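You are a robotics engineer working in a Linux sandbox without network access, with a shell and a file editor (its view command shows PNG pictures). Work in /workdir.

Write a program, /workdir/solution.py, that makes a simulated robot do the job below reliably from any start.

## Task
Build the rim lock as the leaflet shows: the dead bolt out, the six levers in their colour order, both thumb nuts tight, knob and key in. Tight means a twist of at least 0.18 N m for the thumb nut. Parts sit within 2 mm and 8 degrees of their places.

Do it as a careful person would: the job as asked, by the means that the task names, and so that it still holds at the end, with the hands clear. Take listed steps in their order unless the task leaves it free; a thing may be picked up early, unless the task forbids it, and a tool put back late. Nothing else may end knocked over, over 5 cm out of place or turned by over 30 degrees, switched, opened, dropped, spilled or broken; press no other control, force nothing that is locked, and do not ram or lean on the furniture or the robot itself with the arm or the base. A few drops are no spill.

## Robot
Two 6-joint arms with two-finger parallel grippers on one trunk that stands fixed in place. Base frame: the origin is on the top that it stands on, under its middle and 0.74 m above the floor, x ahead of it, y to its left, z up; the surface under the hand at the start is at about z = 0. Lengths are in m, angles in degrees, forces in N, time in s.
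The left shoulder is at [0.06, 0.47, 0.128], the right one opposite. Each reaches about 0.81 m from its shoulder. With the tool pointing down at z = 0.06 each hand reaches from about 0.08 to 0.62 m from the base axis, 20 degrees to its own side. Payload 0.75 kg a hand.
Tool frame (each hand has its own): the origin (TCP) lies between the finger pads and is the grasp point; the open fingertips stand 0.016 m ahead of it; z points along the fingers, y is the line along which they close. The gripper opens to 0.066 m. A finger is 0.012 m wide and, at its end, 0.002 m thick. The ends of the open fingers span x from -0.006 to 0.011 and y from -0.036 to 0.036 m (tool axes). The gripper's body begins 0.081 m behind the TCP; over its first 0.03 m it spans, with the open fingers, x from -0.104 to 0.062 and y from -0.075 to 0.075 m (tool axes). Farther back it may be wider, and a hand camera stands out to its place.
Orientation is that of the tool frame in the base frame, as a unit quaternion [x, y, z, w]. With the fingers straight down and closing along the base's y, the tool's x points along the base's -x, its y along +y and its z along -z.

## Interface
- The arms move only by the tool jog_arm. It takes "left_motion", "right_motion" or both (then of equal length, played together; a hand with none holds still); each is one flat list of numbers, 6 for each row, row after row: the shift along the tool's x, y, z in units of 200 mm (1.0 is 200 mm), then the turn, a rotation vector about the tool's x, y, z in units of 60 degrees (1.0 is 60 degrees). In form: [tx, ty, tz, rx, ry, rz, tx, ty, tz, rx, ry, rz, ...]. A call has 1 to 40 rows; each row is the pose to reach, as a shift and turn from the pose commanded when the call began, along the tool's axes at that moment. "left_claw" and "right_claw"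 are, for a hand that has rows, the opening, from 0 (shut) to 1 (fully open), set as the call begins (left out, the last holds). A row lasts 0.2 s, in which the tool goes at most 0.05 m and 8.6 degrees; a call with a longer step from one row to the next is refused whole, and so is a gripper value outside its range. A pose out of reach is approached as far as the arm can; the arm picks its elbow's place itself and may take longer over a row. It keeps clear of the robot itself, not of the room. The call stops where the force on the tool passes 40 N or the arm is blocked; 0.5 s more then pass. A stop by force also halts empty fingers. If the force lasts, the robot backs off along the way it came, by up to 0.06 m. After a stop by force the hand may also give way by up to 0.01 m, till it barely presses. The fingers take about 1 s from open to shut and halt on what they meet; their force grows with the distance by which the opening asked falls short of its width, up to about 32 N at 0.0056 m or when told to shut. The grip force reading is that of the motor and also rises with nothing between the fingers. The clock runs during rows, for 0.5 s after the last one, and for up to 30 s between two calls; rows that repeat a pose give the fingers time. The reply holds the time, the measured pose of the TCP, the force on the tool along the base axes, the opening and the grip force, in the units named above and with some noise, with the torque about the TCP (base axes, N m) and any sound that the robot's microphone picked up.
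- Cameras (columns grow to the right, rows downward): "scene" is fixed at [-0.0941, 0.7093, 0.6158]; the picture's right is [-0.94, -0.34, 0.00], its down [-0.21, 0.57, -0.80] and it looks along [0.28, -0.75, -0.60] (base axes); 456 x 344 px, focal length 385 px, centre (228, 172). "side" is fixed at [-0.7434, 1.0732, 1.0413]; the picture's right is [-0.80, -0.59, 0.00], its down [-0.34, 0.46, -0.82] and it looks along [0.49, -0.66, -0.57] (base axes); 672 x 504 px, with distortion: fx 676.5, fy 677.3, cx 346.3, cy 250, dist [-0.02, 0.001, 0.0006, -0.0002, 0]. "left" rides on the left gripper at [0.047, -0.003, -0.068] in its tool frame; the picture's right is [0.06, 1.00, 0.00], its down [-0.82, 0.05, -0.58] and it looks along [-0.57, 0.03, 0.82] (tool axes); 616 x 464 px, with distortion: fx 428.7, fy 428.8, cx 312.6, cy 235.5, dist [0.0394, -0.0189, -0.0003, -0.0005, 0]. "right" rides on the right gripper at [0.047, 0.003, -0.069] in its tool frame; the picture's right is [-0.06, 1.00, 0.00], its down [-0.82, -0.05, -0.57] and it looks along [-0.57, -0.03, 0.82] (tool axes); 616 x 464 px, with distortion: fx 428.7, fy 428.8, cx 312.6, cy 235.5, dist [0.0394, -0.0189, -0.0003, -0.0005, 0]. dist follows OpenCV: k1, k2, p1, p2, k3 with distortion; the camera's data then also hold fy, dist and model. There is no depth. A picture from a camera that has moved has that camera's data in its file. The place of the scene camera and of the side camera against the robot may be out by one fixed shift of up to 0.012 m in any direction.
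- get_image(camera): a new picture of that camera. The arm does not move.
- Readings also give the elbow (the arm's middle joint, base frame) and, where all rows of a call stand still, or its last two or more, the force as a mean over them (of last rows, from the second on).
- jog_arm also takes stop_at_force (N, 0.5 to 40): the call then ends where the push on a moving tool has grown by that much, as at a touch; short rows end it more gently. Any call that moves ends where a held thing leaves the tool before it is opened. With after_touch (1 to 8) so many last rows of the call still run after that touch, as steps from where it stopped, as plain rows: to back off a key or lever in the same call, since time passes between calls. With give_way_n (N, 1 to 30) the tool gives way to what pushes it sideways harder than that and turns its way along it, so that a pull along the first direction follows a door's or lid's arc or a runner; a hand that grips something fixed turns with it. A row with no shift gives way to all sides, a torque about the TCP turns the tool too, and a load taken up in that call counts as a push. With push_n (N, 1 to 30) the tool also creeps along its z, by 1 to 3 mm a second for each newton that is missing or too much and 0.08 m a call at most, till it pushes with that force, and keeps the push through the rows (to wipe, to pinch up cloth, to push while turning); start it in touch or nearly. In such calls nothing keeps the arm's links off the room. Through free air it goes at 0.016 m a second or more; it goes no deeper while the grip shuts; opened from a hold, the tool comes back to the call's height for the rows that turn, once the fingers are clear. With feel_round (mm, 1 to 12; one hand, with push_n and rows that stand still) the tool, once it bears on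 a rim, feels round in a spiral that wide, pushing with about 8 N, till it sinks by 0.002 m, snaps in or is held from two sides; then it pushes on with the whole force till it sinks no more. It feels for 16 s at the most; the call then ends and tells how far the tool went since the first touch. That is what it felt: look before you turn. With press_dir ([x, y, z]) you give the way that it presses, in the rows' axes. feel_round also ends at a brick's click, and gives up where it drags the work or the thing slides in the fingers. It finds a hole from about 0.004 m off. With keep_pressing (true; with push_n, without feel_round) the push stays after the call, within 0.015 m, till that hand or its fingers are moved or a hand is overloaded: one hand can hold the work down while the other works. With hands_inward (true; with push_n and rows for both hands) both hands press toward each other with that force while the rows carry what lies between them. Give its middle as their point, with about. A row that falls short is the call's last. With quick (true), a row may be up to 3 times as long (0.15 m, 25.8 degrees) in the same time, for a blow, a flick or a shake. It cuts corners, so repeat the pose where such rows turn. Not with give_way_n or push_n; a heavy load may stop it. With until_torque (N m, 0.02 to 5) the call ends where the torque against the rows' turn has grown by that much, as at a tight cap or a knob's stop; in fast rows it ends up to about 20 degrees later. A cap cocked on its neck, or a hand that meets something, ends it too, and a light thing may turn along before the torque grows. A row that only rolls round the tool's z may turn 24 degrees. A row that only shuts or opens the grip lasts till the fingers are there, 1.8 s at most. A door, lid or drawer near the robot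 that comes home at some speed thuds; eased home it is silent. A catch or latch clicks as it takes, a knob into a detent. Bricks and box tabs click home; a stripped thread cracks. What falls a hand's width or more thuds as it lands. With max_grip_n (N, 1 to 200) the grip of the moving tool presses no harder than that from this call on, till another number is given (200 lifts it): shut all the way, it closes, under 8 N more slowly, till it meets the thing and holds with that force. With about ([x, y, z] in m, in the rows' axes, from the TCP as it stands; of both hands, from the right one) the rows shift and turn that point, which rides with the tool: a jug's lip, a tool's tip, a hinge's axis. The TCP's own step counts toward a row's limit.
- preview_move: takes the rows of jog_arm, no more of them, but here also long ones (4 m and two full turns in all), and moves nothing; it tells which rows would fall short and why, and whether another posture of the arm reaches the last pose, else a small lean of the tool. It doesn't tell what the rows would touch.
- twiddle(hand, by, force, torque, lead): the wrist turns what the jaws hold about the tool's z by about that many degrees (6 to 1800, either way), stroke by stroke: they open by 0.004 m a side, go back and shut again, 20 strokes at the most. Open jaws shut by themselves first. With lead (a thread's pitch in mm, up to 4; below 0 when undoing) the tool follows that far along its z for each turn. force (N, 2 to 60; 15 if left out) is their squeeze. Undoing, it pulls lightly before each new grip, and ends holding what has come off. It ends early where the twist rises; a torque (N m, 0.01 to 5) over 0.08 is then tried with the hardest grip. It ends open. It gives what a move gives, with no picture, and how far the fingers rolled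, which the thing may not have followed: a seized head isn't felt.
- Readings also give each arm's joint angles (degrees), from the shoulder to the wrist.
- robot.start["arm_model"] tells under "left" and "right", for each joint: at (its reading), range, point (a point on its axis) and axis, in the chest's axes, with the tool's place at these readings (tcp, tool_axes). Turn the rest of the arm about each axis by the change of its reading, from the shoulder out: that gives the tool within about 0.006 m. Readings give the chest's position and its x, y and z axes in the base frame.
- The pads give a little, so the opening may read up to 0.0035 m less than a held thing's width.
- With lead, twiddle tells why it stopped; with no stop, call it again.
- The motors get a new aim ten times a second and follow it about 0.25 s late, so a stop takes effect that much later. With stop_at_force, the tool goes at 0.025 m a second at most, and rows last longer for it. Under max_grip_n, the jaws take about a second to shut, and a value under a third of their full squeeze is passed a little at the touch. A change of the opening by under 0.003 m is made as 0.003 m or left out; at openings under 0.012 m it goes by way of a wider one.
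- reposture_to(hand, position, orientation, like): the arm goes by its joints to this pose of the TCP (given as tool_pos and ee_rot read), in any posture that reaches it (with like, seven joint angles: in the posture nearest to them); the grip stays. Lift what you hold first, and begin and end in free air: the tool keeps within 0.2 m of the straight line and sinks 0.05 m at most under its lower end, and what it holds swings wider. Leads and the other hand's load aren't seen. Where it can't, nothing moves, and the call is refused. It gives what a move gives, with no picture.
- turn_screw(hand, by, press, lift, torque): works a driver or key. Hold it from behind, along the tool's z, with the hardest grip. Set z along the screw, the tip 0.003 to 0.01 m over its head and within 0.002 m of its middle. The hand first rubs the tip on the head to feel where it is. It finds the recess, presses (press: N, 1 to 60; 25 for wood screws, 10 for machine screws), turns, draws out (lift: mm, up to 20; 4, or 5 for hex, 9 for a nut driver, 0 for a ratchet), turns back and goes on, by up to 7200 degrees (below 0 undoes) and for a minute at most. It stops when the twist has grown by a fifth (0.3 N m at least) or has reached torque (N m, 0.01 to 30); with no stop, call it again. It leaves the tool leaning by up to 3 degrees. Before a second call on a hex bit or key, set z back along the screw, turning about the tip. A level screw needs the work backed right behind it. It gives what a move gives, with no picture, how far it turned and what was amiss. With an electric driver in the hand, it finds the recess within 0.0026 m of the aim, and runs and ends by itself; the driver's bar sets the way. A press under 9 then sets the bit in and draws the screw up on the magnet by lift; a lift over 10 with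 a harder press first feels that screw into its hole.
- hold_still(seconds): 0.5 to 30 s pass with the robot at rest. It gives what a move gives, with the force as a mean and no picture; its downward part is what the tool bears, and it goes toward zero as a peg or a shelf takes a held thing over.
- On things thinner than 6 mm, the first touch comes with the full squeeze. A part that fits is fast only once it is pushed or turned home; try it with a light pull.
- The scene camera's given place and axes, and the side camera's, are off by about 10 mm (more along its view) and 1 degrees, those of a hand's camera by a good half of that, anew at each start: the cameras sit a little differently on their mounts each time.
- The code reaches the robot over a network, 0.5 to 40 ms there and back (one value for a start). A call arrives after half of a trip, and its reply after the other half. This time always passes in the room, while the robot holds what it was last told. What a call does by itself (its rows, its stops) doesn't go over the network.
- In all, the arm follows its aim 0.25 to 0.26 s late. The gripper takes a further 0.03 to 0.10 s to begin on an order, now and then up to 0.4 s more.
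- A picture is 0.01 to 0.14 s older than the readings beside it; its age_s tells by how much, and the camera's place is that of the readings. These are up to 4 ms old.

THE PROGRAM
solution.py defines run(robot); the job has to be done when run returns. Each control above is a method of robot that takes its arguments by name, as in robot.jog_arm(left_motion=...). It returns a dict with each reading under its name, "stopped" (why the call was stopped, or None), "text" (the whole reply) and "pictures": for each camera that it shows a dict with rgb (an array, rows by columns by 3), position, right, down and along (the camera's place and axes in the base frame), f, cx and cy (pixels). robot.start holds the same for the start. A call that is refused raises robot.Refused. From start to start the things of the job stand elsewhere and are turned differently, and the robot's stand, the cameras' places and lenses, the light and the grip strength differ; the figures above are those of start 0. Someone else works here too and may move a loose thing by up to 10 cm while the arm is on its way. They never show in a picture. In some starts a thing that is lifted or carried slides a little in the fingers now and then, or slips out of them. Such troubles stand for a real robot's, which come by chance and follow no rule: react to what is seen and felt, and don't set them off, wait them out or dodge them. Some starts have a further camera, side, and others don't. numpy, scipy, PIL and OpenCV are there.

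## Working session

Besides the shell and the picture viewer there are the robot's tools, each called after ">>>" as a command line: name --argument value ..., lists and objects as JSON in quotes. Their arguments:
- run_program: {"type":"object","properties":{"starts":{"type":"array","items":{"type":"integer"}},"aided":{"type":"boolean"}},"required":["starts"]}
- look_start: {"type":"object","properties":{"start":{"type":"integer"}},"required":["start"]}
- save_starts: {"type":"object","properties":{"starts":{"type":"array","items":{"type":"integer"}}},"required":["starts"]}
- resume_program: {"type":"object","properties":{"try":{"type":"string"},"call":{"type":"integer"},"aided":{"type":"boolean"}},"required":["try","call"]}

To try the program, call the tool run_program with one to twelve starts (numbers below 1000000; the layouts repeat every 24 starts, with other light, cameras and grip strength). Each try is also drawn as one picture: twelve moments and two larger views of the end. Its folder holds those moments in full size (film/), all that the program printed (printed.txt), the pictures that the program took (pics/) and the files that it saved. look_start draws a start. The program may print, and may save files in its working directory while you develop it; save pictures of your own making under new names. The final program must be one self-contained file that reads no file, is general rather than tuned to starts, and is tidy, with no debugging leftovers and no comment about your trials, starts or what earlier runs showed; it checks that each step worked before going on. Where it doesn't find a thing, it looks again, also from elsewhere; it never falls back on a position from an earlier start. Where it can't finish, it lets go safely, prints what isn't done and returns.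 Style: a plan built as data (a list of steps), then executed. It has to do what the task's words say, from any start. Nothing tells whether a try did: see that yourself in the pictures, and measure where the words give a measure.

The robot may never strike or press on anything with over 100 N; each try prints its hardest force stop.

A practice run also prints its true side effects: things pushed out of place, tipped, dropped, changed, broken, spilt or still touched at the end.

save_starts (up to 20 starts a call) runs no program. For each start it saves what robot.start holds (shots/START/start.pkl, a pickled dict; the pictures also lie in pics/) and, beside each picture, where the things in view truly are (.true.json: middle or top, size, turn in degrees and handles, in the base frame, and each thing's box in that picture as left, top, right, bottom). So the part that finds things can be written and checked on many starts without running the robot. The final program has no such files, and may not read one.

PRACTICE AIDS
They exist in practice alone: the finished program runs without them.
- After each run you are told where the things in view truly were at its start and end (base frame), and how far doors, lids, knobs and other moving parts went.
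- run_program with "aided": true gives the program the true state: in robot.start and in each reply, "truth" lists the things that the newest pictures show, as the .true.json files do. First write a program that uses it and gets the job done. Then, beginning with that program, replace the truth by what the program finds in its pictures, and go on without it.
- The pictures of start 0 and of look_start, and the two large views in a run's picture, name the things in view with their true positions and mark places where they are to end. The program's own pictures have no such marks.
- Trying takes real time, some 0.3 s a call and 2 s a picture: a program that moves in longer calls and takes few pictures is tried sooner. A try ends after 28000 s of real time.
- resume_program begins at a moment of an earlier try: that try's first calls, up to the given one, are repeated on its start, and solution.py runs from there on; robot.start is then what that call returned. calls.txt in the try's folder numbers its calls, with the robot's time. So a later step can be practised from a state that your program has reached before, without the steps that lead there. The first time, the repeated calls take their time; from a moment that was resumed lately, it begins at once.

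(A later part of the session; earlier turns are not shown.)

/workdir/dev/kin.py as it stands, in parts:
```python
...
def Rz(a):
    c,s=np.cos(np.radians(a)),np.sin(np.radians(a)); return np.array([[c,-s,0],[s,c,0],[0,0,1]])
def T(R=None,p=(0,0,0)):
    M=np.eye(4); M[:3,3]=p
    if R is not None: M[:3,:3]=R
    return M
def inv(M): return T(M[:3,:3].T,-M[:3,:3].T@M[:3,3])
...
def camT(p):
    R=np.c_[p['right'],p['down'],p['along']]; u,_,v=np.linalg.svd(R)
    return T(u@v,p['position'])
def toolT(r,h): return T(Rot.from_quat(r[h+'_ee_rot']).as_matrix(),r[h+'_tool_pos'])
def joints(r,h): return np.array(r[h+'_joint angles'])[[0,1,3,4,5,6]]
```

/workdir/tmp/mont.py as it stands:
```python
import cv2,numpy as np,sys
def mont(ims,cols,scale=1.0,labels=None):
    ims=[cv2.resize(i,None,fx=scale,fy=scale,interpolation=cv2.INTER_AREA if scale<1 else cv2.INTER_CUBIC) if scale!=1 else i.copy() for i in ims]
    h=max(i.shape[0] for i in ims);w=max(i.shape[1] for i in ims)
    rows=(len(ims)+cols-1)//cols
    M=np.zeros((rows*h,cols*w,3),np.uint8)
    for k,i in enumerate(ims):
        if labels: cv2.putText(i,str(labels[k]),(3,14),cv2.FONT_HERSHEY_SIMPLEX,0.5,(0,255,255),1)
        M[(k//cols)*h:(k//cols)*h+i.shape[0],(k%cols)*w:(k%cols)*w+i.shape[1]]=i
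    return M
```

View /workdir/tmp/a.png

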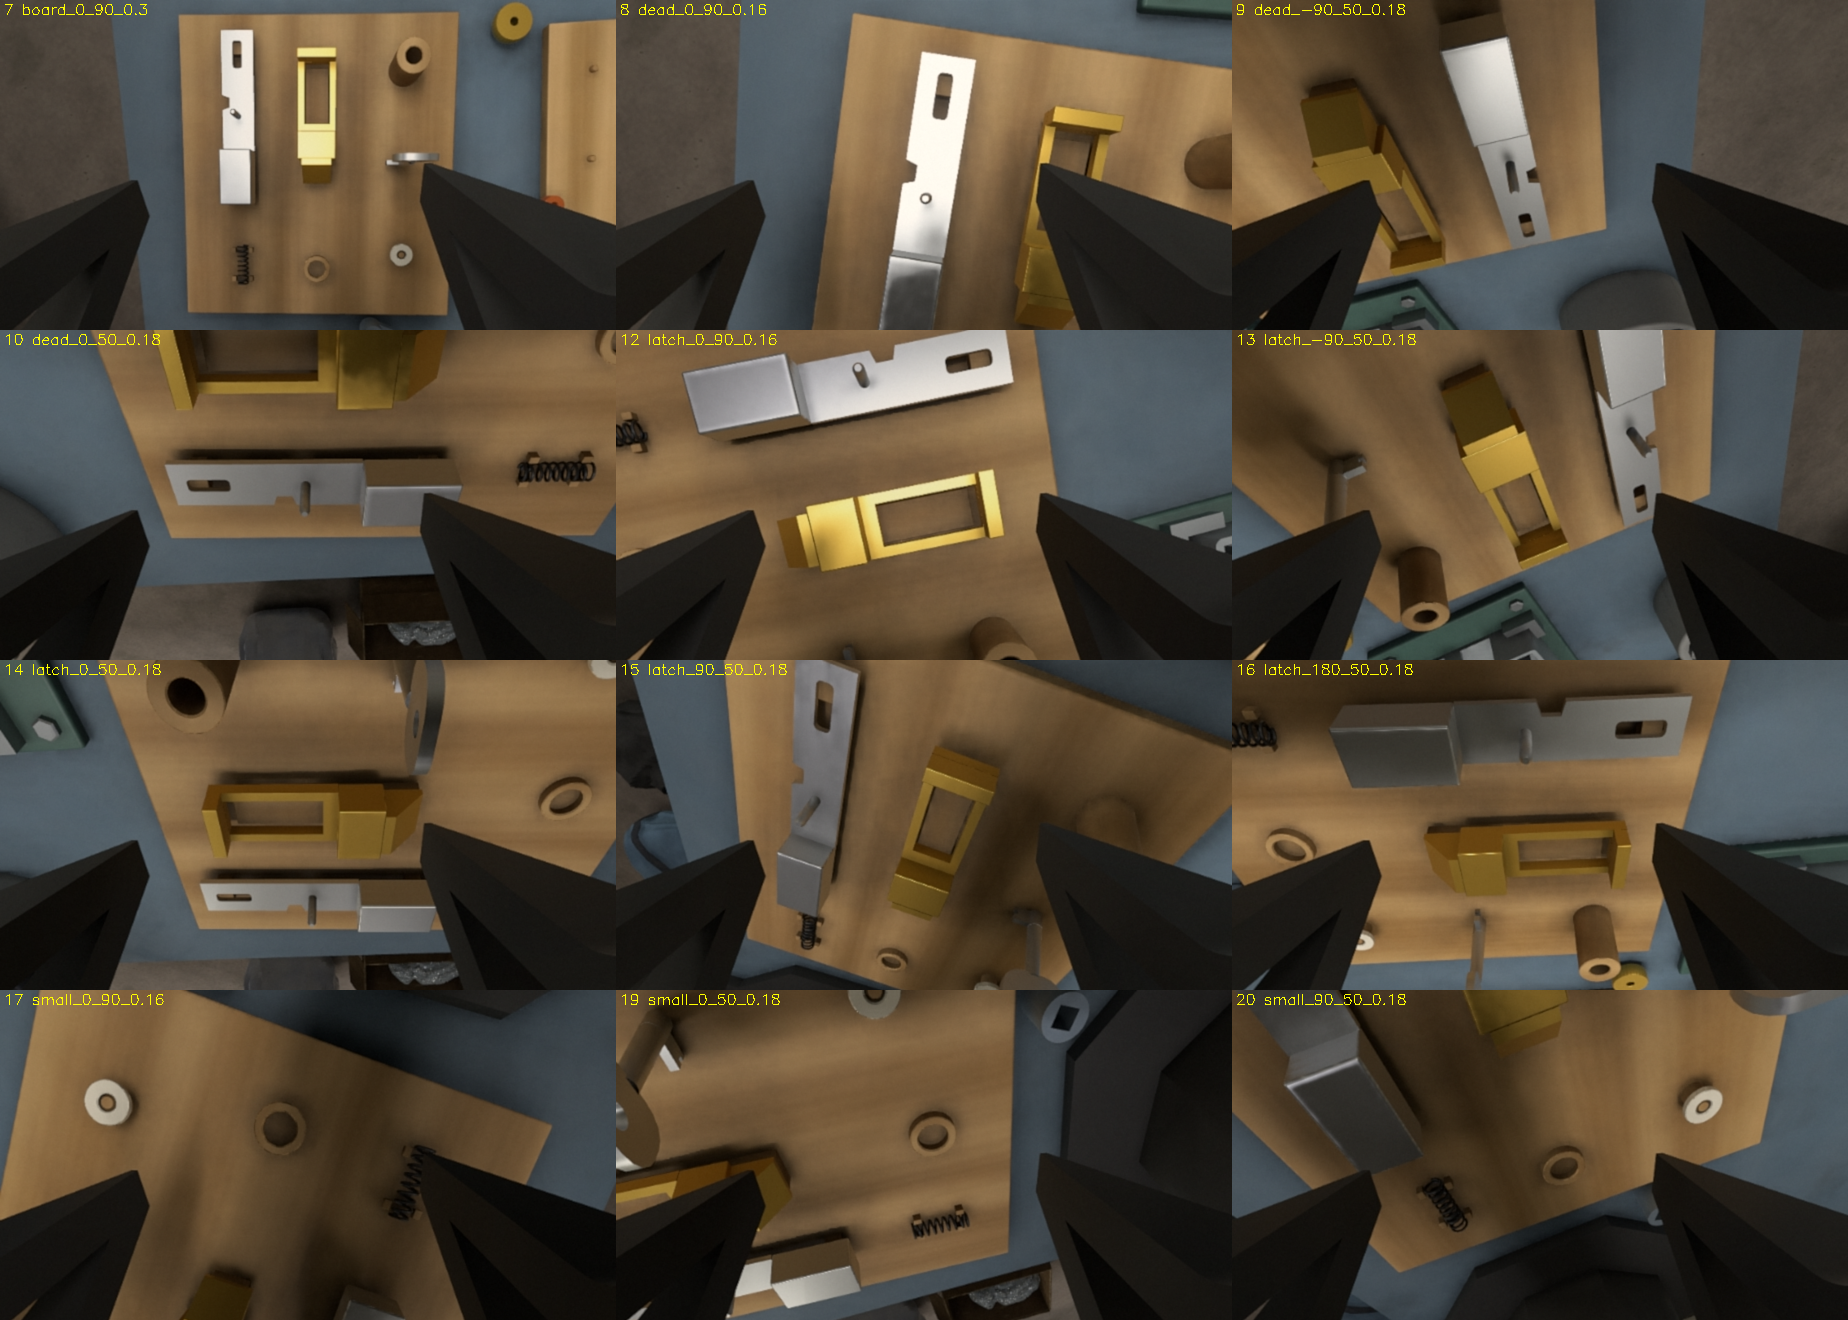

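View /workdir/tmp/b.png

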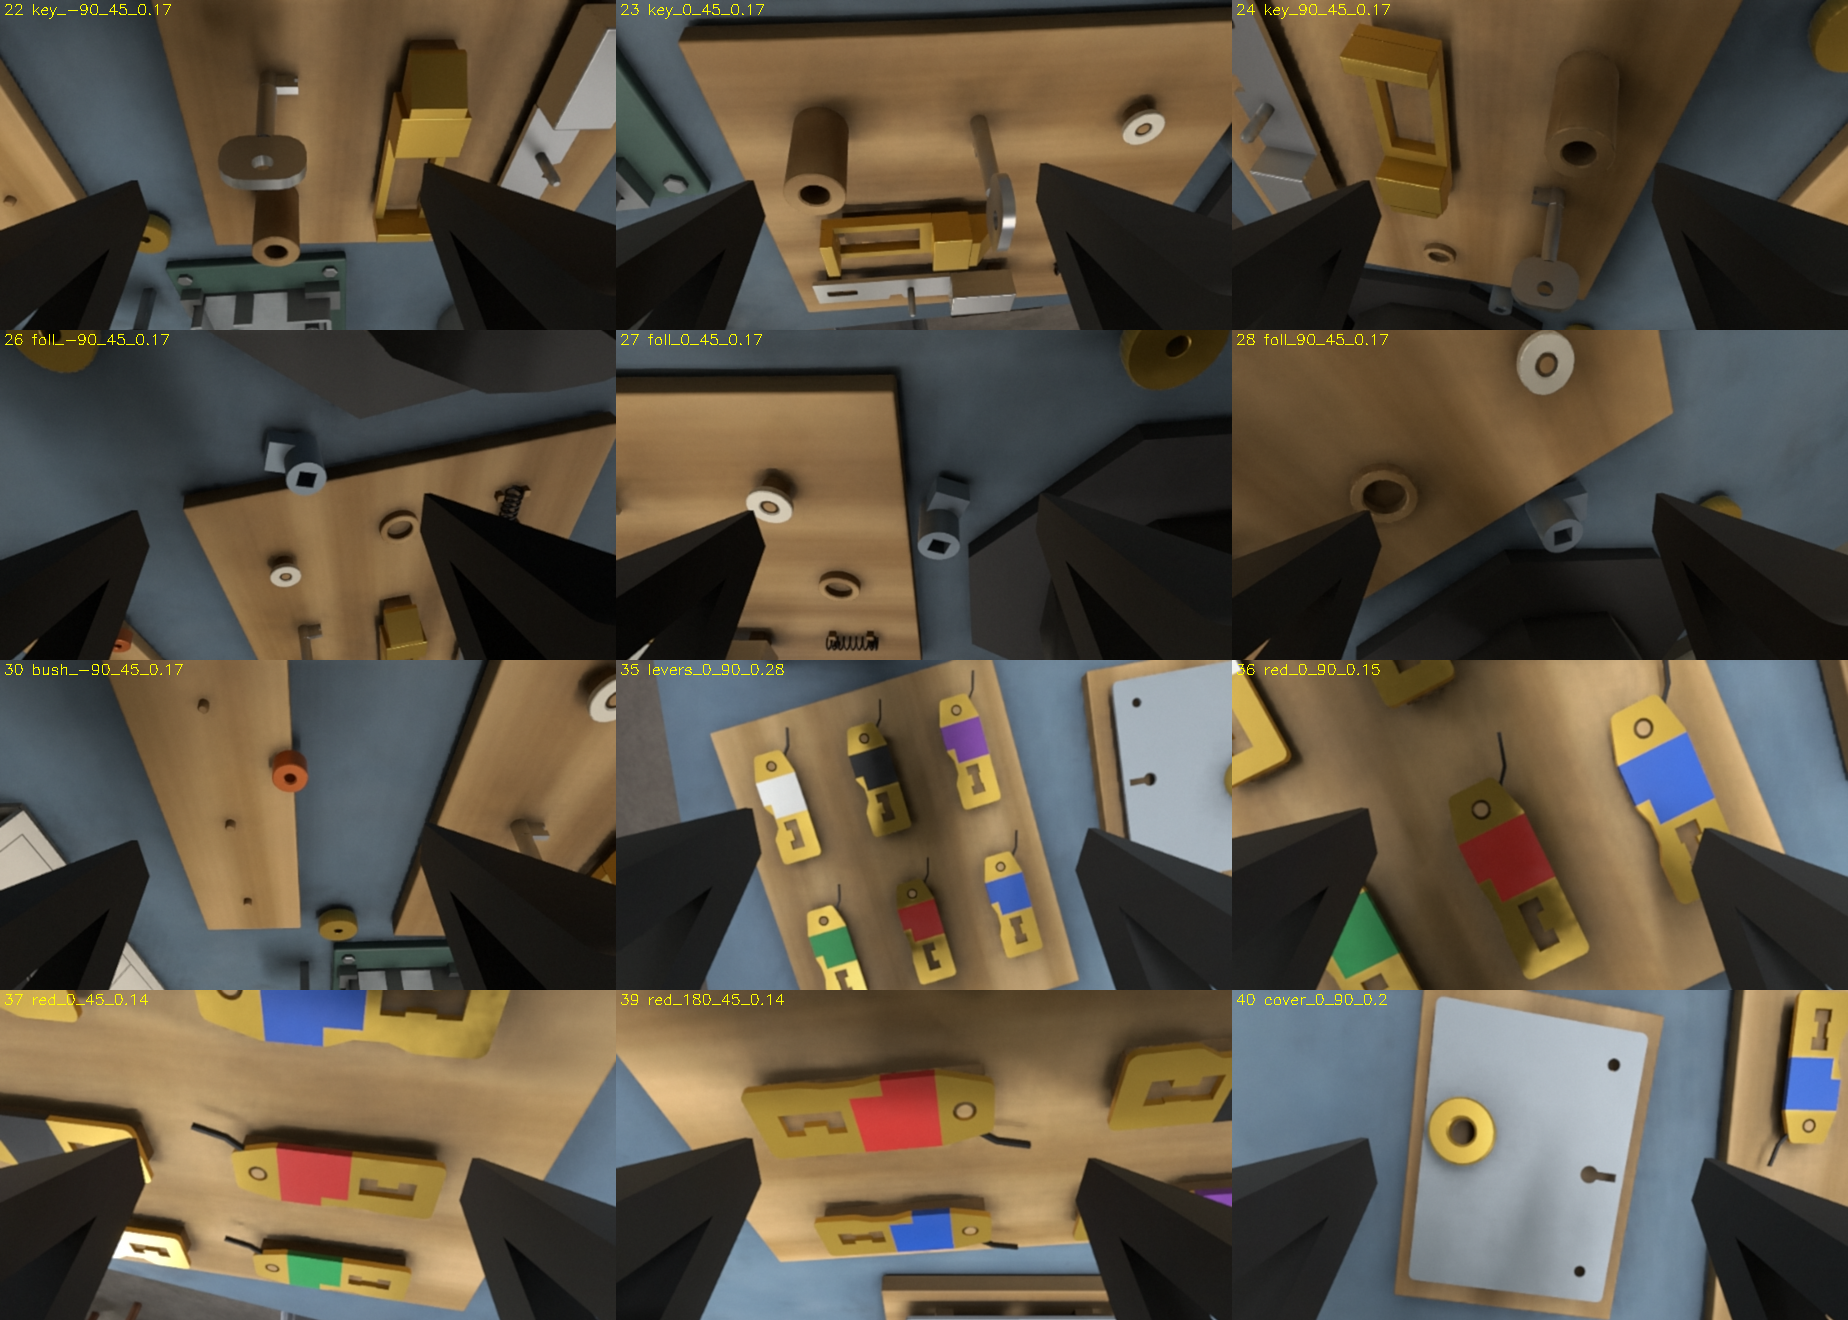

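```bash
cd /workdir; cat > tmp/ba0.py <<'E'
import sys; sys.path.insert(0,'dev')
from kin import *
from scipy.optimize import least_squares
P=pickle.load(open('runs/004_start0/pics.pkl','rb'))
obs={0:((0,0),dict(A=(135,110),B=(394,139),C=(376,281),S1=(175,134),S2=(343,153),K=(264,152),P=(313,197),H=(244,240),c2=(366,135),c3=(349,282),c4=(146,268))),
1:((616,0),dict(A=(676,39),B=(1044,145),C=(985,337),S1=(717,79),S2=(973,153),K=(857,131),P=(918,210),H=(810,253),c1=(700,43),c2=(1009,133),c3=(948,342))),
2:((1232,0),dict(K=(1549,127),P=(1527,219),S2=(1605,231),H=(1392,149),c2=(1633,224),c3=(1452,304))),
3:((0,464),dict(H=(290,494),P=(267,650),K=(365,644),S2=(285,720),S1=(492,606),A=(591,522),C=(117,593),c2=(288,726),c3=(123,599),c1=(546,587))),
4:((616,464),dict(H=(995,515),P=(887,635),K=(970,673),S2=(860,708),B=(807,680),c2=(840,711),c3=(774,503))),
5:((1232,464),dict(H=(1657,633),P=(1526,635),K=(1536,705),S2=(1446,662),S1=(1595,790),B=(1385,575),c2=(1408,638),c3=(1590,482),c1=(1594,794))),
6:((0,928),dict(B=(217,952),C=(488,984),S2=(238,1096),P=(315,1118),K=(258,1166),S1=(245,1258),H=(382,1171),c2=(207,1040),c1=(226,1257))),
33:((616,928),dict(B=(763,1034),S2=(818,1140),P=(910,1121),K=(908,1193),S1=(955,1287),H=(1044,1136),c2=(781,1107),c3=(1007,976),c1=(952,1291))),
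34:((1232,928),dict(C=(1728,1006),S2=(1438,1094),P=(1524,1131),K=(1452,1175),S1=(1427,1276),H=(1589,1194),c2=(1407,1025),c3=(1705,1094),c1=(1407,1272)))}
fix=dict(c1=(61.5,-45.5,0),c2=(-61.5,-45.5,0),c3=(-61.5,45.5,0),c4=(61.5,45.5,0))
free=dict(A=(85,-50,-20),B=(-85,-50,-20),C=(-85,50,-20),S1=(50,-35,8),S2=(-50,-35,8),K=(0,-30,-5),P=(-35,-5,0),H=(10,25,-22))
K=np.array([[428.7,0,312.6],[0,428.8,235.5],[0,0,1]]);D=np.array([0.0394,-0.0189,-0.0003,-0.0005,0])
W=T(Rz(-90),[0.171,0.01,0.033])
x0=[]
for i in obs:
    M=inv(camT(P[i]))@W; x0+=list(Rot.from_matrix(M[:3,:3]).as_rotvec())+list(M[:3,3]*1000)
x0=np.r_[x0,np.ravel(list(free.values()))]
def res(x):
    pts=dict(fix);pts.update(zip(free,x[6*len(obs):].reshape(-1,3)));r=[]
    for k,(i,(o,d)) in enumerate(obs.items()):
        X=np.array([pts[n] for n in d],float);u=np.array(list(d.values()))-o
        r.append((cv2.projectPoints(X,x[6*k:6*k+3],x[6*k+3:6*k+6],K,D)[0][:,0]-u).ravel())
    return np.concatenate(r)
s=least_squares(res,x0,x_scale='jac');print(np.std(s.fun))
for n,p in zip(free,s.x[6*len(obs):].reshape(-1,3)):print(n,p.round(1))
out={}
for k,i in enumerate(obs):
    M=T(Rot.from_rotvec(s.x[6*k:6*k+3]).as_matrix(),s.x[6*k+3:6*k+6]/1000);out[i]=M
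    Wi=camT(P[i])@M
    print(i,(Wi[:3,3]*1000).round(1),Rot.from_matrix(Wi[:3,:3]@Rz(90)).as_rotvec(degrees=True).round(1),joints(P[i]['read'],P[i]['hand']))
pickle.dump(out,open('tmp/case0.pkl','wb'))
print(P[1]['truth'])
im=P[1]['rgb'][:,:,::-1]
cv2.imwrite('tmp/a.png',np.hstack([cv2.resize(np.clip(im[0:370,0:470]*1.4,0,255).astype(np.uint8),None,fx=2,fy=2,interpolation=cv2.INTER_CUBIC),cv2.resize(np.clip(P[4]['rgb'][:,:,::-1][0:370,130:600]*1.6,0,255).astype(np.uint8),None,fx=2,fy=2,interpolation=cv2.INTER_CUBIC)]))
E
python3 tmp/ba0.py
```

```text
0.6498032812313536
A [ 81.8 -47.2 -23.3]
B [-82.8 -46.7 -23.4]
C [-82.   47.8 -22.1]
S1 [ 46.9 -33.7  10.5]
S2 [-48.2 -33.1  11.5]
K [ -2.3 -29.8  -3.7]
P [-34.  -6.  -0.]
H [  8.3  28.2 -21.8]
0 [195.6 -24.   23.9] [-2.1 -0.4  4.2] [ 66.9  42.9  33.5  24.8 116.9  62.5]
1 [196.4 -21.8  23.4] [-1.7  0.2  4.4] [ 68.2  44.6  46.4  20.5 106.1  47.9]
2 [194.9 -12.1  24.4] [-1.3  0.2  5.9] [ 69.9  17.7  92.4  12.8  65.1 -10.7]
3 [188.   -7.4  26.2] [-2.5 -2.1  4.7] [ 69.9  18.7  88.8   5.9  64.7 -78.7]
4 [183.1 -10.9  26.5] [-1.7 -1.1  4.6] [  69.3   33.5   65.1    7.    84.6 -114.9]
5 [181.3 -18.7  27.2] [-1.6  0.2  3.9] [  71.    42.9   48.5    7.3   94.3 -165.3]
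6 [186.5 -24.2  29.9] [-1.7  0.5  3.9] [ 76.6  50.8  34.3   2.3 104.1 155. ]
33 [178.9 -12.9  40.6] [-2.5 -1.3 -3.3] [ 67.5  22.   84.6   8.4  74.8 -64.2]
34 [174.5 -13.8  42.7] [-2.  -0.5 -3.5] [ 71.5  14.7  97.2   6.8  62.8 -16.4]
[{'name': 'dead bolt', 'centre': [0.041, -0.192, 0.031], 'size': [0.12, 0.022, 0.022], 'yaw': -94.0, 'tilt': 0, 'foot_top_z': [0.02, 0.042]}, {'name': 'red-marked lever', 'centre': [0.099, 0.195, 0.021], 'size': [0.077, 0.029, 0.002], 'yaw': -79.0, 'tilt': 0, 'foot_top_z': [0.02, 0.023]}, {'name': 'white-marked lever', 'centre': [0.024, 0.28, 0.021], 'size': [0.077, 0.029, 0.002], 'yaw': -79.0, 'tilt': 0, 'foot_top_z': [0.02, 0.023]}, {'name': 'blue-marked lever', 'centre': [0.156, 0.206, 0.021], 'size': [0.077, 0.029, 0.002], 'yaw': -79.0, 'tilt': 0, 'foot_top_z': [0.02, 0.023]}, {'name': 'black-marked lever', 'centre': [0.081, 0.291, 0.021], 'size': [0.077, 0.029, 0.002], 'yaw': -79.0, 'tilt': 0, 'foot_top_z': [0.02, 0.023]}, {'name': 'green-marked lever', 'centre': [0.042, 0.184, 0.021], 'size': [0.077, 0.029, 0.002], 'yaw': -79.0, 'tilt': 0, 'foot_top_z': [0.02, 0.023]}, {'name': 'purple-marked lever', 'centre': [0.137, 0.302, 0.021], 'size': [0.077, 0.029, 0.002], 'yaw': -79.0, 'tilt': 0, 'foot_top_z': [0.02, 0.023]}, {'name': 'key bush', 'centre': [0.262, -0.268, 0.017], 'size': [0.014, 0.014, 0.009], 'yaw': 88.0, 'tilt': 0, 'foot_top_z': [0.012, 0.021]}, {'name': 'latch bolt', 'centre': [0.097, -0.197, 0.029], 'size': [0.089, 0.026, 0.018], 'yaw': -94.0, 'tilt': 0, 'foot_top_z': [0.02, 0.038]}, {'name': 'knob follower', 'centre': [0.132, -0.358, 0.012], 'size': [0.024, 0.016, 0.024], 'yaw': 155.0, 'tilt': 0, 'foot_top_z': [0.0, 0.024]}, {'name': 'latch spring', 'centre': [0.035, -0.298, 0.016], 'size': [0.009, 0.009, 0.03], 'yaw': 176.0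, 'tilt': 90, 'foot_top_z': [0.012, 0.021]}, {'name': 'rim lock cover', 'centre': [0.276, 0.269, 0.03], 'size': [0.124, 0.092, 0.015], 'yaw': -86.0, 'tilt': 0, 'foot_top_z': [0.022, 0.037]}, {'name': 'door knob', 'centre': [0.263, -0.068, 0.034], 'size': [0.039, 0.04, 0.068], 'yaw': -87.0, 'tilt': 0, 'foot_top_z': [0.0, 0.068]}, {'name': 'pipe key', 'centre': [0.157, -0.23, 0.042], 'size': [0.007, 0.027, 0.06], 'yaw': -94.0, 'tilt': 0, 'foot_top_z': [0.012, 0.072]}, {'name': 'thumb nut', 'centre': [0.239, -0.138, 0.007], 'size': [0.026, 0.026, 0.013], 'yaw': 15.0, 'tilt': 0, 'foot_top_z': [0.0, 0.013]}, {'name': 'thumb nut', 'centre': [0.194, -0.426, 0.007], 'size': [0.026, 0.026, 0.013], 'yaw': -40.0, 'tilt': 0, 'foot_top_z': [0.0, 0.013]}]
```

View /workdir/tmp/a.png

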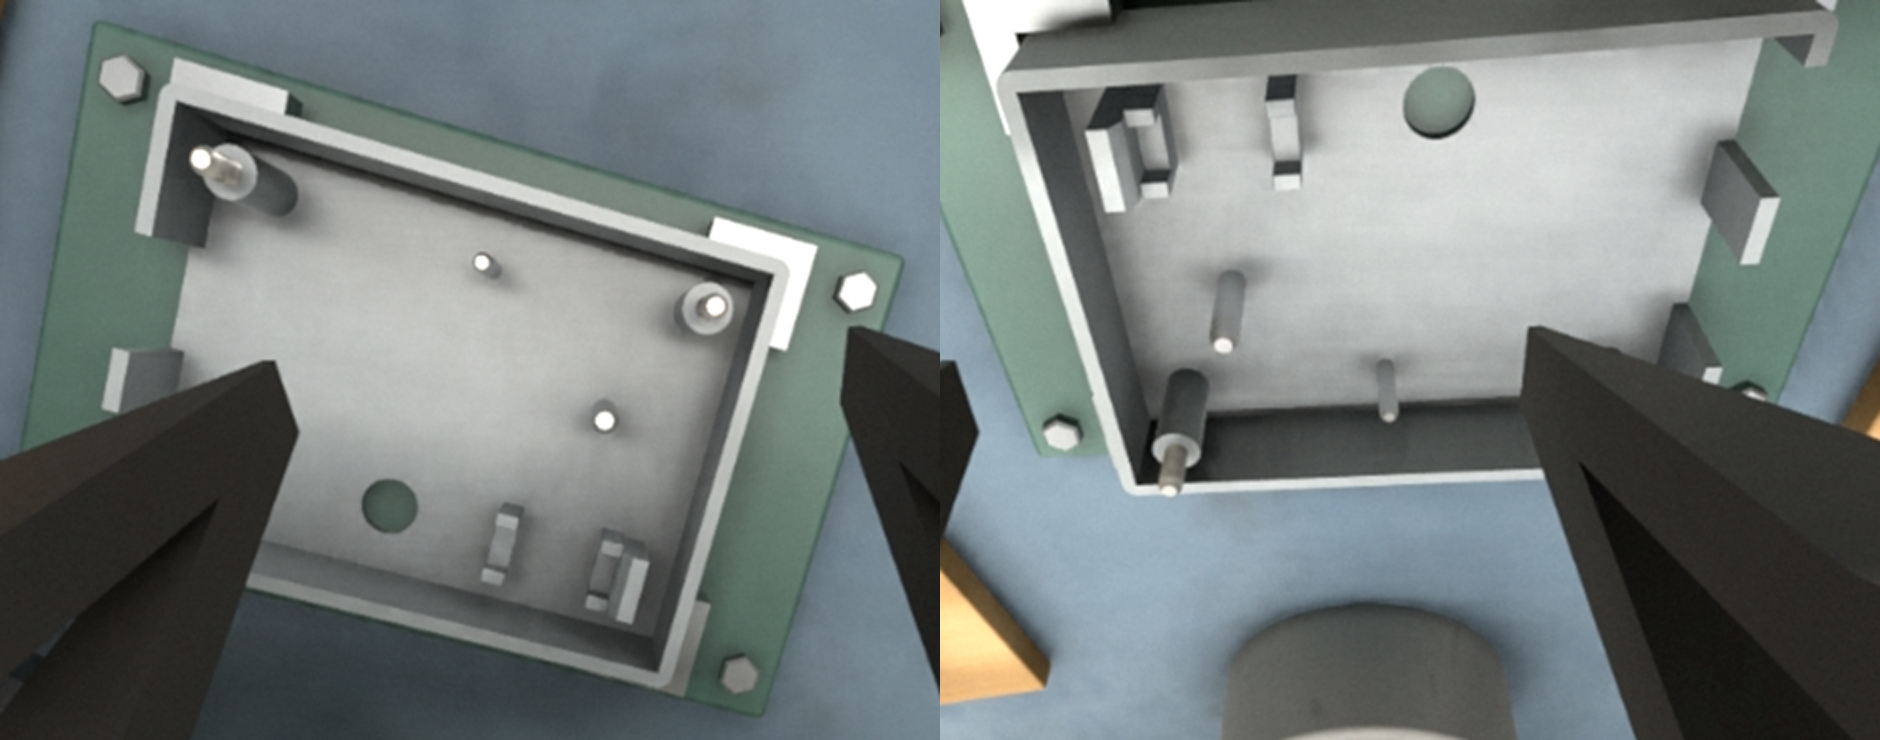

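```bash
cd /workdir; mkdir -p src; cat > src/00_head.py <<'E'
"""Builds the rim lock as its leaflet shows.  Lengths are in mm and angles in degrees."""
import itertools

import cv2
import numpy as np
from scipy.optimize import least_squares
from scipy.spatial import ConvexHull
from scipy.spatial.transform import Rotation


# ---------------------------------------------------------------- poses

def turn(axis, angle):
    c, s = np.cos(np.radians(angle)), np.sin(np.radians(angle))
    i, j = (axis + 1) % 3, (axis + 2) % 3
    m = np.eye(4)
    m[i, i], m[i, j], m[j, i], m[j, j] = c, -s, s, c
    return m


def rx(angle):
    return turn(0, angle)


def ry(angle):
    return turn(1, angle)


def rz(angle):
    return turn(2, angle)


def at(x, y, z):
    m = np.eye(4)
    m[:3, 3] = x, y, z
    return m


def pose(rotation, position):
    m = at(*position)
    m[:3, :3] = rotation[:3, :3]
    return m


def inv(m):
    return pose(m[:3, :3].T, -m[:3, :3].T @ m[:3, 3])


def apply(m, points):
    return np.asarray(points, float) @ m[:3, :3].T + m[:3, 3]


def from_step(step):
    """Pose from a shift and a rotation vector."""
    return pose(cv2.Rodrigues(np.radians(np.asarray(step[3:], float)))[0], step[:3])


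def to_step(m):
    return np.r_[m[:3, 3], Rotation.from_matrix(m[:3, :3]).as_rotvec(degrees=True)]


def carry(m):
    """Matrix that takes a small step in a thing's axes to the axes in which it has the pose m."""
    a = np.zeros((6, 6))
    a[:3, :3] = a[3:, 3:] = m[:3, :3]
    a[:3, 3:] = np.radians(np.cross(m[:3, 3], m[:3, :3].T).T)
    return a


def spread(*sigmas):
    return np.diag(np.square(np.array(sigmas, float)))


def unit(v):
    return v / np.maximum(np.linalg.norm(v, axis=-1, keepdims=True), 1e-12)


def heading(m):
    return np.degrees(np.arctan2(m[1, 0], m[0, 0]))


def lean(m):
    return np.degrees(np.arccos(np.clip(m[2, 2], -1, 1)))


def wrap(angle, period=360):
    return (angle + period / 2) % period - period / 2


E
cat > src/10_shape.py <<'E'
# ---------------------------------------------------------------- edge models

def circle(x, y, radius, n=24, start=0):
    a = np.radians(start) + np.arange(n) * 2 * np.pi / n
    return np.c_[x + radius * np.cos(a), y + radius * np.sin(a)]


def rectangle(x0, x1, y0, y1, radius=0):
    if not radius:
        return np.array([(x1, y1), (x0, y1), (x0, y0), (x1, y0)], float)
    centres = rectangle(x0 + radius, x1 - radius, y0 + radius, y1 - radius)
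    return np.vstack([circle(*c, radius, 16, 90 * k)[:5] for k, c in enumerate(centres)])


class Shape:
    """The edges of a rigid thing, and convex solids that stand for its bulk."""

    def __init__(self):
        self.edges = np.zeros((0, 5, 3))  # two ends, the normals of two faces, (is sharp, 0, 0)
        self.corners = []
        self._solids = self._samples = None

    def loft(self, rings, hole=False, solid=True, place=np.eye(4)):
        """A skin over counter-clockwise rings of equally many points, from the bottom up."""
        rings = apply(place, rings)
        ahead = np.roll(rings, -1, axis=1)
        side = unit(np.cross(ahead[1:] - rings[:-1], rings[1:] - ahead[:-1])) * (-1 if hole else 1)
        cap = np.broadcast_to(place[:3, 2], side[:1].shape)
        faces = np.concatenate([-cap, side, cap])
        for a, b, m, n in ((rings, ahead, faces[:-1], faces[1:]),
                           (rings[:-1], rings[1:], side, np.roll(side, 1, axis=1))):
            sharp = (np.sum(m * n, axis=-1, keepdims=True) < 0.85) * np.array([1., 0, 0])
            self.edges = np.vstack([self.edges, np.stack([a, b, m, n, sharp], axis=2).reshape(-1, 5, 3)])
        if solid and not hole:
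            self.corners.append(rings.reshape(-1, 3))
        return self

    def prism(self, outline, z0, z1, **how):
        return self.loft([np.c_[outline, np.full(len(outline), z)] for z in (z0, z1)], **how)

    def box(self, x0, x1, y0, y1, z0, z1, **how):
        return self.prism(rectangle(x0, x1, y0, y1), z0, z1, **how)

    def lathe(self, x, y, profile, **how):
        return self.loft([np.c_[circle(x, y, r), np.full(24, z)] for r, z in profile], **how)

    def rod(self, x, y, radius, z0, z1, **how):
        return self.lathe(x, y, [(radius, z0), (radius, z1)], **how)

    def mark(self, points, normal=(0, 0, 1)):
        """An open line drawn on a face."""
        rows = [[a, b, normal, normal, (1, 0, 0)] for a, b in zip(points, points[1:])]
        self.edges = np.vstack([self.edges, np.array(rows, float)])
        return self

    def bulk(self, x0, x1, y0, y1, z0, z1):
        self.corners.append(np.array(list(itertools.product((x0, x1), (y0, y1), (z0, z1))), float))
        return self

    def add(self, other, place=np.eye(4), edges=True):
        if edges:
            moved = other.edges.copy()
            moved[:, :2] = apply(place, moved[:, :2])
            moved[:, 2:4] = moved[:, 2:4] @ place[:3, :3].T
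            self.edges = np.vstack([self.edges, moved])
        self.corners += [apply(place, c) for c in other.corners]
        return self

    @property
    def solids(self):
        if self._solids is None:
            self._solids = [np.unique(ConvexHull(c).equations.round(5), axis=0) for c in self.corners]
        return self._solids

    @property
    def samples(self):
        """Points about a millimetre apart on the edges: the edge of each, and how far along it."""
        if self._samples is None:
            length = np.linalg.norm(self.edges[:, 1] - self.edges[:, 0], axis=1)
            counts = np.ceil(length / np.clip(length / 30, 1.0, 4.0)).astype(int) * (length > 0.05)
            index = np.repeat(np.arange(len(counts)), counts)
            self._samples = index, np.concatenate([(np.arange(n) + 0.5) / max(n, 1) for n in counts])
        return self._samples

    def points(self, index, along):
        return self.edges[index, 0] + along[:, None] * (self.edges[index, 1] - self.edges[index, 0])

    def hides(self, eye, points, margin=-0.12):
        """Which of the points the bulk, grown by the margin, hides from the eye."""
        hidden = np.zeros(len(points), bool)
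        for planes in self.solids:
            a = planes[:, :3] @ eye + planes[:, 3] - margin
            b = points @ planes[:, :3].T + planes[:, 3] - margin
            near = ~((a > 0) & (b > 0)).any(axis=1)
            b = b[near]
            t = a / np.where(a == b, 1e-9, a - b)
            enter = np.where((a > 0) & (b <= 0), t, 0).max(axis=1)
            leave = np.where((a <= 0) & (b > 0), t, 1).min(axis=1)
            hidden[near] |= enter < leave
        return hidden


E
cat > src/20_picture.py <<'E'
# ---------------------------------------------------------------- pictures

class Fit:
    """A pose in the camera, what the picture alone says about it, and how well the edges matched."""

    def __init__(self, place, info=np.zeros((6, 6)), pull=np.zeros(6), score=0.0, count=0):
        self.place, self.info, self.pull, self.score, self.count = place, info, pull, score, count


class Picture:
    """An undistorted picture in which edge models are found."""

    def __init__(self, shot):
        self.focal = np.array([shot["f"], shot.get("fy", shot["f"])])
        self.centre = np.array([shot["cx"], shot["cy"]])
        self.size = shot["rgb"].shape[1::-1]
        lens = np.array([[self.focal[0], 0, self.centre[0]], [0, self.focal[1], self.centre[1]], [0, 0, 1]])
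        maps = cv2.initUndistortRectifyMap(lens, np.array(shot.get("dist", np.zeros(5)), float), None, lens,
                                           self.size, cv2.CV_32FC1)
        raw = cv2.remap(shot["rgb"].astype(np.float32), *maps, cv2.INTER_CUBIC, borderMode=cv2.BORDER_REPLICATE)
        self.rgb = cv2.GaussianBlur(np.clip(raw, 0, 255), (0, 0), 0.8)
        self.slopes = [cv2.Scharr(self.rgb, cv2.CV_32F, *d) / 32 for d in ((1, 0), (0, 1))]
        level = cv2.GaussianBlur(self.rgb.mean(axis=2), (0, 0), 2)
        self.grain = float(np.percentile(np.linalg.norm(self.slopes[0], axis=2), 35))
        self.faint = (0.5 + 1.6 * self.grain + 0.02 * level).astype(np.float32)
        axes = np.c_[shot["right"], shot["down"], shot["along"]]
        self.given = pose(Rotation.from_matrix(axes).as_matrix(), np.array(shot["position"]) * 1000)

    def project(self, points):
        return points[..., :2] / np.maximum(points[..., 2:], 1e-3) * self.focal + self.centre

    def rays(self, pixels):
        flat = (np.asarray(pixels, float) - self.centre) / self.focal
        return np.concatenate([flat, np.ones_like(flat[..., :1])], axis=-1)

    def inside(self, pixels, border=4):
        return np.all((pixels > border) & (pixels < np.array(self.size) - 1 - border), axis=-1)

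    @staticmethod
    def read(layer, pixels):
        pixels = pixels.astype(np.float32)
        return cv2.remap(layer, pixels[..., 0], pixels[..., 1], cv2.INTER_LINEAR, borderMode=cv2.BORDER_REPLICATE)

    def visible(self, shape, place, blockers=()):
        """The edge samples of the shape that the camera sees; blockers are (shape, place, margin)."""
        index, along = shape.samples
        eye = inv(place)[:3, 3]
        points, edges = shape.points(index, along), shape.edges[index]
        facing = np.einsum("nkj,nj->nk", edges[:, 2:4], unit(eye - points))
        keep = np.where(edges[:, 4, 0] > 0, facing.max(axis=1) > 0.06, facing[:, 0] * facing[:, 1] < 0)
        keep &= np.linalg.norm(np.cross(unit(edges[:, 1] - edges[:, 0]), unit(eye - points)), axis=1) > 0.2
        seen = apply(place, points)
        keep &= (seen[:, 2] > 20) & self.inside(self.project(seen))
        for other, where, margin in [(shape, place, -0.12), *blockers]:
            k = np.flatnonzero(keep)
            keep[k] = ~other.hides(inv(where)[:3, 3], apply(inv(where), seen[k]), margin)
        return index[keep], along[keep]

    def outline(self, shape, place, index, along):
        """Pixels of edge samples, and the edges' normals there."""
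        points = shape.points(index, along)
        pixels = self.project(apply(place, points))
        ahead = self.project(apply(place, points + 0.1 * unit(shape.edges[index, 1] - shape.edges[index, 0])))
        return points, pixels, unit(ahead - pixels)[:, ::-1] * [1, -1]

    def across(self, pixels, normals):
        """Slope across edges with these normals, and how sure it is (0 to 1) that one runs there."""
        gx, gy = (self.read(s, pixels) for s in self.slopes)
        nx, ny = normals[:, None, :1], normals[:, None, 1:]
        slope = np.linalg.norm(gx * nx + gy * ny, axis=-1)
        clean = np.maximum(slope - 1.2 * np.linalg.norm(gy * nx - gx * ny, axis=-1), 0) ** 2
        return slope, clean / (clean + self.read(self.faint, pixels) ** 2)

    def edges_near(self, pixels, normals, reach):
        """For each sample the offsets of the edges found along its normal, and their weights."""
        offsets = np.arange(-int(reach) - 1, int(reach) + 2, dtype=float)
        slope, sure = self.across(pixels[:, None] + offsets[None, :, None] * normals[:, None], normals)
        a, b, c = slope[:, :-2], slope[:, 1:-1], slope[:, 2:]
        peak = (b > a) & (b >= c)
        fine = np.where(peak, 0.5 * (a - c) / np.minimum(a - 2 * b + c, -1e-6), 0)
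        return offsets[1:-1] + fine, peak * sure[:, 1:-1]

    def rates(self, place, points, normals):
        """How many pixels each sample moves along its normal for a step of the shape in its own axes."""
        seen = apply(place, points)
        scaled = normals * self.focal / seen[:, 2:]
        g = np.c_[scaled, -np.sum(scaled * seen[:, :2], axis=1) / seen[:, 2]] @ place[:3, :3]
        return np.c_[g, np.radians(np.cross(points, g))]

    def fit(self, shape, start, cov, blockers=(), reach=6.0, prior=None):
        """Pulls the shape onto the edges within reach pixels, held to the prior pose by cov."""
        stiff, prior = np.linalg.inv(cov), start if prior is None else prior
        place, index = start, None
        for width in [w for w in (16, 9, 5, 2.5) if w < reach] + [1.4, 0.8]:
            if index is None or width > 2:
                index, along = self.visible(shape, place, blockers)
            if len(index) < 8:
                return Fit(start)
            points, pixels, normals = self.outline(shape, place, index, along)
            offsets, sure = self.edges_near(pixels, normals, 2.5 * width + 1)
            rates, rows = self.rates(place, points, normals), np.arange(len(index))
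            # the samples of one edge err together, and so count for less than their number
            share = 1 / (0.25 + 0.03 * np.bincount(index)[index]) / max(1.0, (width / 2) ** 2)
            away, step = to_step(inv(prior) @ place), np.zeros(6)
            for _ in range(5):
                miss = offsets - (rates @ step)[:, None]
                weights = sure / (1 + (miss / width) ** 2) ** 2
                best = weights.argmax(axis=1)
                w = weights[rows, best] * share
                info = rates.T @ (rates * w[:, None])
                step = np.linalg.solve(info + stiff, rates.T @ (w * offsets[rows, best]) - stiff @ away)
            place = place @ from_step(step)
        miss = offsets[rows, best] - rates @ step
        score = np.mean(sure[rows, best] * np.exp(-0.5 * (miss / 0.9) ** 2))
        return Fit(place, info, rates.T @ (w * miss), float(score), len(index))

    def slide(self, shape, place, reach, blockers=(), keep=1):
        """The best places of the shape when it is shifted across the view by up to reach pixels."""
        index, along = self.visible(shape, place, blockers)
        if len(index) < 8:
            return []
        pick = np.linspace(0, len(index) - 1, min(len(index), 260)).astype(int)
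        points, pixels, normals = self.outline(shape, place, index[pick], along[pick])
        steps = np.arange(-reach, reach + 1, 2.0)
        shifts = np.stack(np.meshgrid(steps, steps), axis=-1).reshape(-1, 2)
        score = self.across(pixels[:, None] + shifts[None], normals)[1].mean(axis=0).reshape(len(steps), -1)
        peaks = np.flatnonzero(score >= cv2.dilate(score, np.ones((5, 5), np.uint8)))
        depth = apply(place, points)[:, 2].mean()
        return [(score.flat[k], at(*(shifts[k] / self.focal * depth), 0) @ place)
                for k in peaks[np.argsort(-score.flat[peaks])[:keep]]]


E
cat > dev/lib.py <<'E'
import glob,pickle,json,sys,os
for _f in sorted(glob.glob('/workdir/src/[0-9]*.py')):
    exec(compile(open(_f).read(),_f,'exec'))
sys.path.insert(0,'/workdir/tmp')
from mont import mont
np.set_printoptions(precision=2,suppress=True,linewidth=220)
def overlay(pic,items,scale=2,crop=None,gain=None,blockers=()):
    im=pic.rgb[:,:,::-1]
    if gain is None: gain=min(3,235/np.percentile(im,98))
    im=np.clip(im*gain,0,255).astype(np.uint8)
    im=cv2.resize(im,None,fx=scale,fy=scale,interpolation=cv2.INTER_CUBIC)
    allp=[]
    for k,(sh,M) in enumerate(items):
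        i,a=pic.visible(sh,M,blockers)
        if not len(i): continue
        _,px,_=pic.outline(sh,M,i,a); allp.append(px)
        for u in px: cv2.circle(im,tuple(np.round(((u+.5)*scale-.5)*16).astype(int)),12,[(0,0,255),(0,255,0),(255,0,255),(255,255,0)][k%4],-1,cv2.LINE_AA,4)
    if crop=='auto' and allp:
        a=np.vstack(allp); crop=(max(0,a[:,0].min()-15),max(0,a[:,1].min()-15),a[:,0].max()+15,a[:,1].max()+15)
    if crop is not None and crop!='auto':
        x0,y0,x1,y1=[int(c*scale) for c in crop]; im=im[y0:y1,x0:x1]
    return im
def fitmont(ims,cols,w,h,labels=None):
    out=[]
    for i in ims:
        s=min(w/i.shape[1],h/i.shape[0]); out.append(cv2.resize(i,None,fx=s,fy=s,interpolation=cv2.INTER_AREA if s<1 else cv2.INTER_CUBIC))
    return mont(out,cols,1,labels)
def learn(make,par,views,fixed=(),widths=(4,3,2,1.4,1,1,.8,.8),sig=3.,posecov=None,verbose=True):
    """views: list of [pic, place, blockers]; refines shape parameters and poses together"""
    par=dict(par);p0=dict(par);names=[k for k in par if k not in fixed]
    for width in widths:
        sh=make(par); alt=[make({**par,k:par[k]+.01}) for k in names]
        n=len(names);H=np.eye(n)/sig**2;g=np.array([(p0[k]-par[k])/sig**2 for k in names]);back=[];sc=[]
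        for v in views:
            pic,M,bl=v[:3]
            i,a=pic.visible(sh,M,bl)
            if len(i)<8: back.append(None);sc.append(0);continue
            X,px,nr=pic.outline(sh,M,i,a)
            off,sure=pic.edges_near(px,nr,2.5*width+1)
            W=sure/(1+(off/width)**2)**2;b=W.argmax(1);r=np.arange(len(i));w=W[r,b]/(0.25+0.03*np.bincount(i)[i]);o=off[r,b]
            sc.append(np.mean(sure[r,b]*np.exp(-.5*(o/.9)**2)))
            J=pic.rates(M,X,nr)
            S=np.stack([np.sum((pic.project(apply(M,s.points(i,a)))-px)*nr,1)/.01 for s in alt],1) if n else np.zeros((len(i),0))
            A=J.T@(J*w[:,None])+np.linalg.inv(spread(5,5,5,3,3,3) if posecov is None else posecov);B=J.T@(S*w[:,None]);Ai=np.linalg.inv(A);c=J.T@(w*o)
            H+=S.T@(S*w[:,None])-B.T@Ai@B;g+=S.T@(w*o)-B.T@Ai@c;back.append((Ai,B,c))
        d=np.linalg.solve(H,g) if n else np.zeros(0)
        for k,x in zip(names,d): par[k]+=x
        for v,bk in zip(views,back):
            if bk: v[1]=v[1]@from_step(bk[0]@(bk[2]-bk[1]@d))
    if verbose:
        sd=np.sqrt(np.diag(np.linalg.inv(H))) if n else []
        print(' '.join(f'{k}={par[k]:.2f}'+(f'(±{s:.1f})' if s>.15 else '') for k,s in zip(names,sd)));print('scores',np.round(sc,2))
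    return par
def pnp(pic,X,u):
    K=np.array([[pic.focal[0],0,pic.centre[0]],[0,pic.focal[1],pic.centre[1]],[0,0,1]])
    ok,r,t=cv2.solvePnP(np.array(X,float),np.array(u,float),K,np.array([0.0394,-0.0189,-0.0003,-0.0005,0]),flags=cv2.SOLVEPNP_SQPNP)
    return pose(cv2.Rodrigues(r)[0],t.ravel())
def backproject(pic,M,u,z):
    Mi=inv(M);d=pic.rays(u)@Mi[:3,:3].T;e=Mi[:3,3]
    return e+d*((z-e[2])/d[...,2])[...,None]
def rectify(pic,M,x0,x1,y0,y1,z,res=8,grid=10,gain=None):
    xs=np.arange(x0,x1,1/res);ys=np.arange(y1,y0,-1/res)
    G=np.stack([*np.meshgrid(xs,ys),np.full((len(ys),len(xs)),z)],-1)
    u=pic.project(apply(M,G)).astype(np.float32)
    im=cv2.remap(pic.rgb,u[...,0],u[...,1],cv2.INTER_CUBIC)[:,:,::-1]
    if gain is None: gain=min(3,235/np.percentile(im,98))
    im=np.ascontiguousarray(np.clip(im*gain,0,255).astype(np.uint8))
    if grid:
        for x in range(int(np.ceil(x0/grid))*grid,int(x1)+1,grid):
            cv2.putText(im,str(x),(int((x-x0)*res)-8,12),0,.4,(0,255,255),1)
            for y in range(int(np.ceil(y0/grid))*grid,int(y1)+1,grid): cv2.drawMarker(im,(int((x-x0)*res),int((y1-y)*res)),(0,0,255),cv2.MARKER_CROSS,5)
        for y in range(int(np.ceil(y0/grid))*grid,int(y1)+1,grid): cv2.putText(im,str(y),(0,int((y1-y)*res)+4),0,.4,(0,255,255),1)
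    return im
E
cat > tmp/c1.py <<'E'
exec(open('/workdir/dev/lib.py').read())
P=pickle.load(open('runs/004_start0/pics.pkl','rb'));C=pickle.load(open('tmp/case0.pkl','rb'))
for M in C.values(): M[:3,3]*=1000
p1=Picture(P[1]);p4=Picture(P[4])
for nm,u,z in [('plate',[(94,21),(902,260),(762,714)],-25),('bracket',[(174,58),(289,90),(286,113),(714,218),(817,246),(785,349),(708,602),(686,695)],-14),('wall',[(136,232),(153,237),(111,347),(129,351),(103,409),(178,100),(774,275),(658,670)],0),('abut',[(631,555),(648,559),(616,617),(634,622)],-3),('cradle',[(497,514),(518,518),(481,579),(502,584),(602,541),(622,545),(586,607),(605,611)],-9)]:
    print(nm,backproject(p1,C[1],np.array(u)/2,z)[:,:2].round(1).tolist())
for nm,u,z in [('wall',[(1762,197),(1779,196),(1741,263),(1758,262),(1808,66),(1823,65),(1703,368)],0),('abut',[(1087,128),(1108,127),(1104,212),(1124,211)],-3),('cradle',[(1265,101),(1294,99),(1275,189),(1301,188),(1124,111),(1152,110),(1142,196),(1169,195)],-9),('floor',[(1268,76),(1296,75),(1722,142),(1703,200),(1104,88),(1160,86)],-22)]:
    print(nm,backproject(p4,C[4],(np.array(u)-[940,0])/2+[130,0],z)[:,:2].round(1).tolist())
E
python3 tmp/c1.py
```

```text
plate [[92.4, -58.2], [-91.5, -56.7], [-91.8, 57.3]]
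bracket [[69.1, -53.6], [45.5, -53.8], [45.2, -49.2], [-46.2, -52.5], [-69.3, -52.8], [-68.9, -30.0], [-68.4, 29.7], [-69.7, 52.8]]
wall [[63.2, -18.0], [59.9, -17.9], [64.1, 5.2], [60.5, 5.0], [63.5, 17.8], [59.8, -44.1], [-59.6, -42.9], [-59.2, 43.2]]
abut [[-47.3, 20.8], [-51.0, 20.7], [-47.7, 34.9], [-51.8, 35.0]]
cradle [[-17.2, 20.8], [-21.8, 20.5], [-17.3, 35.9], [-22.0, 35.9], [-40.9, 20.8], [-45.4, 20.6], [-41.3, 36.3], [-45.6, 36.2]]
wall [[60.6, 17.8], [63.4, 17.8], [60.5, 5.3], [63.4, 5.3], [61.5, 38.7], [63.7, 38.7], [59.4, -17.8]]
abut [[-50.6, 36.2], [-47.1, 36.1], [-51.4, 21.4], [-47.8, 21.3]]
cradle [[-21.5, 36.1], [-16.6, 36.1], [-21.4, 20.6], [-16.8, 20.5], [-45.4, 36.2], [-40.7, 36.0], [-45.6, 21.0], [-40.7, 20.8]]
floor [[-21.7, 35.6], [-16.7, 35.4], [61.2, 17.7], [60.4, 6.3], [-51.5, 35.7], [-41.3, 35.3]]
```

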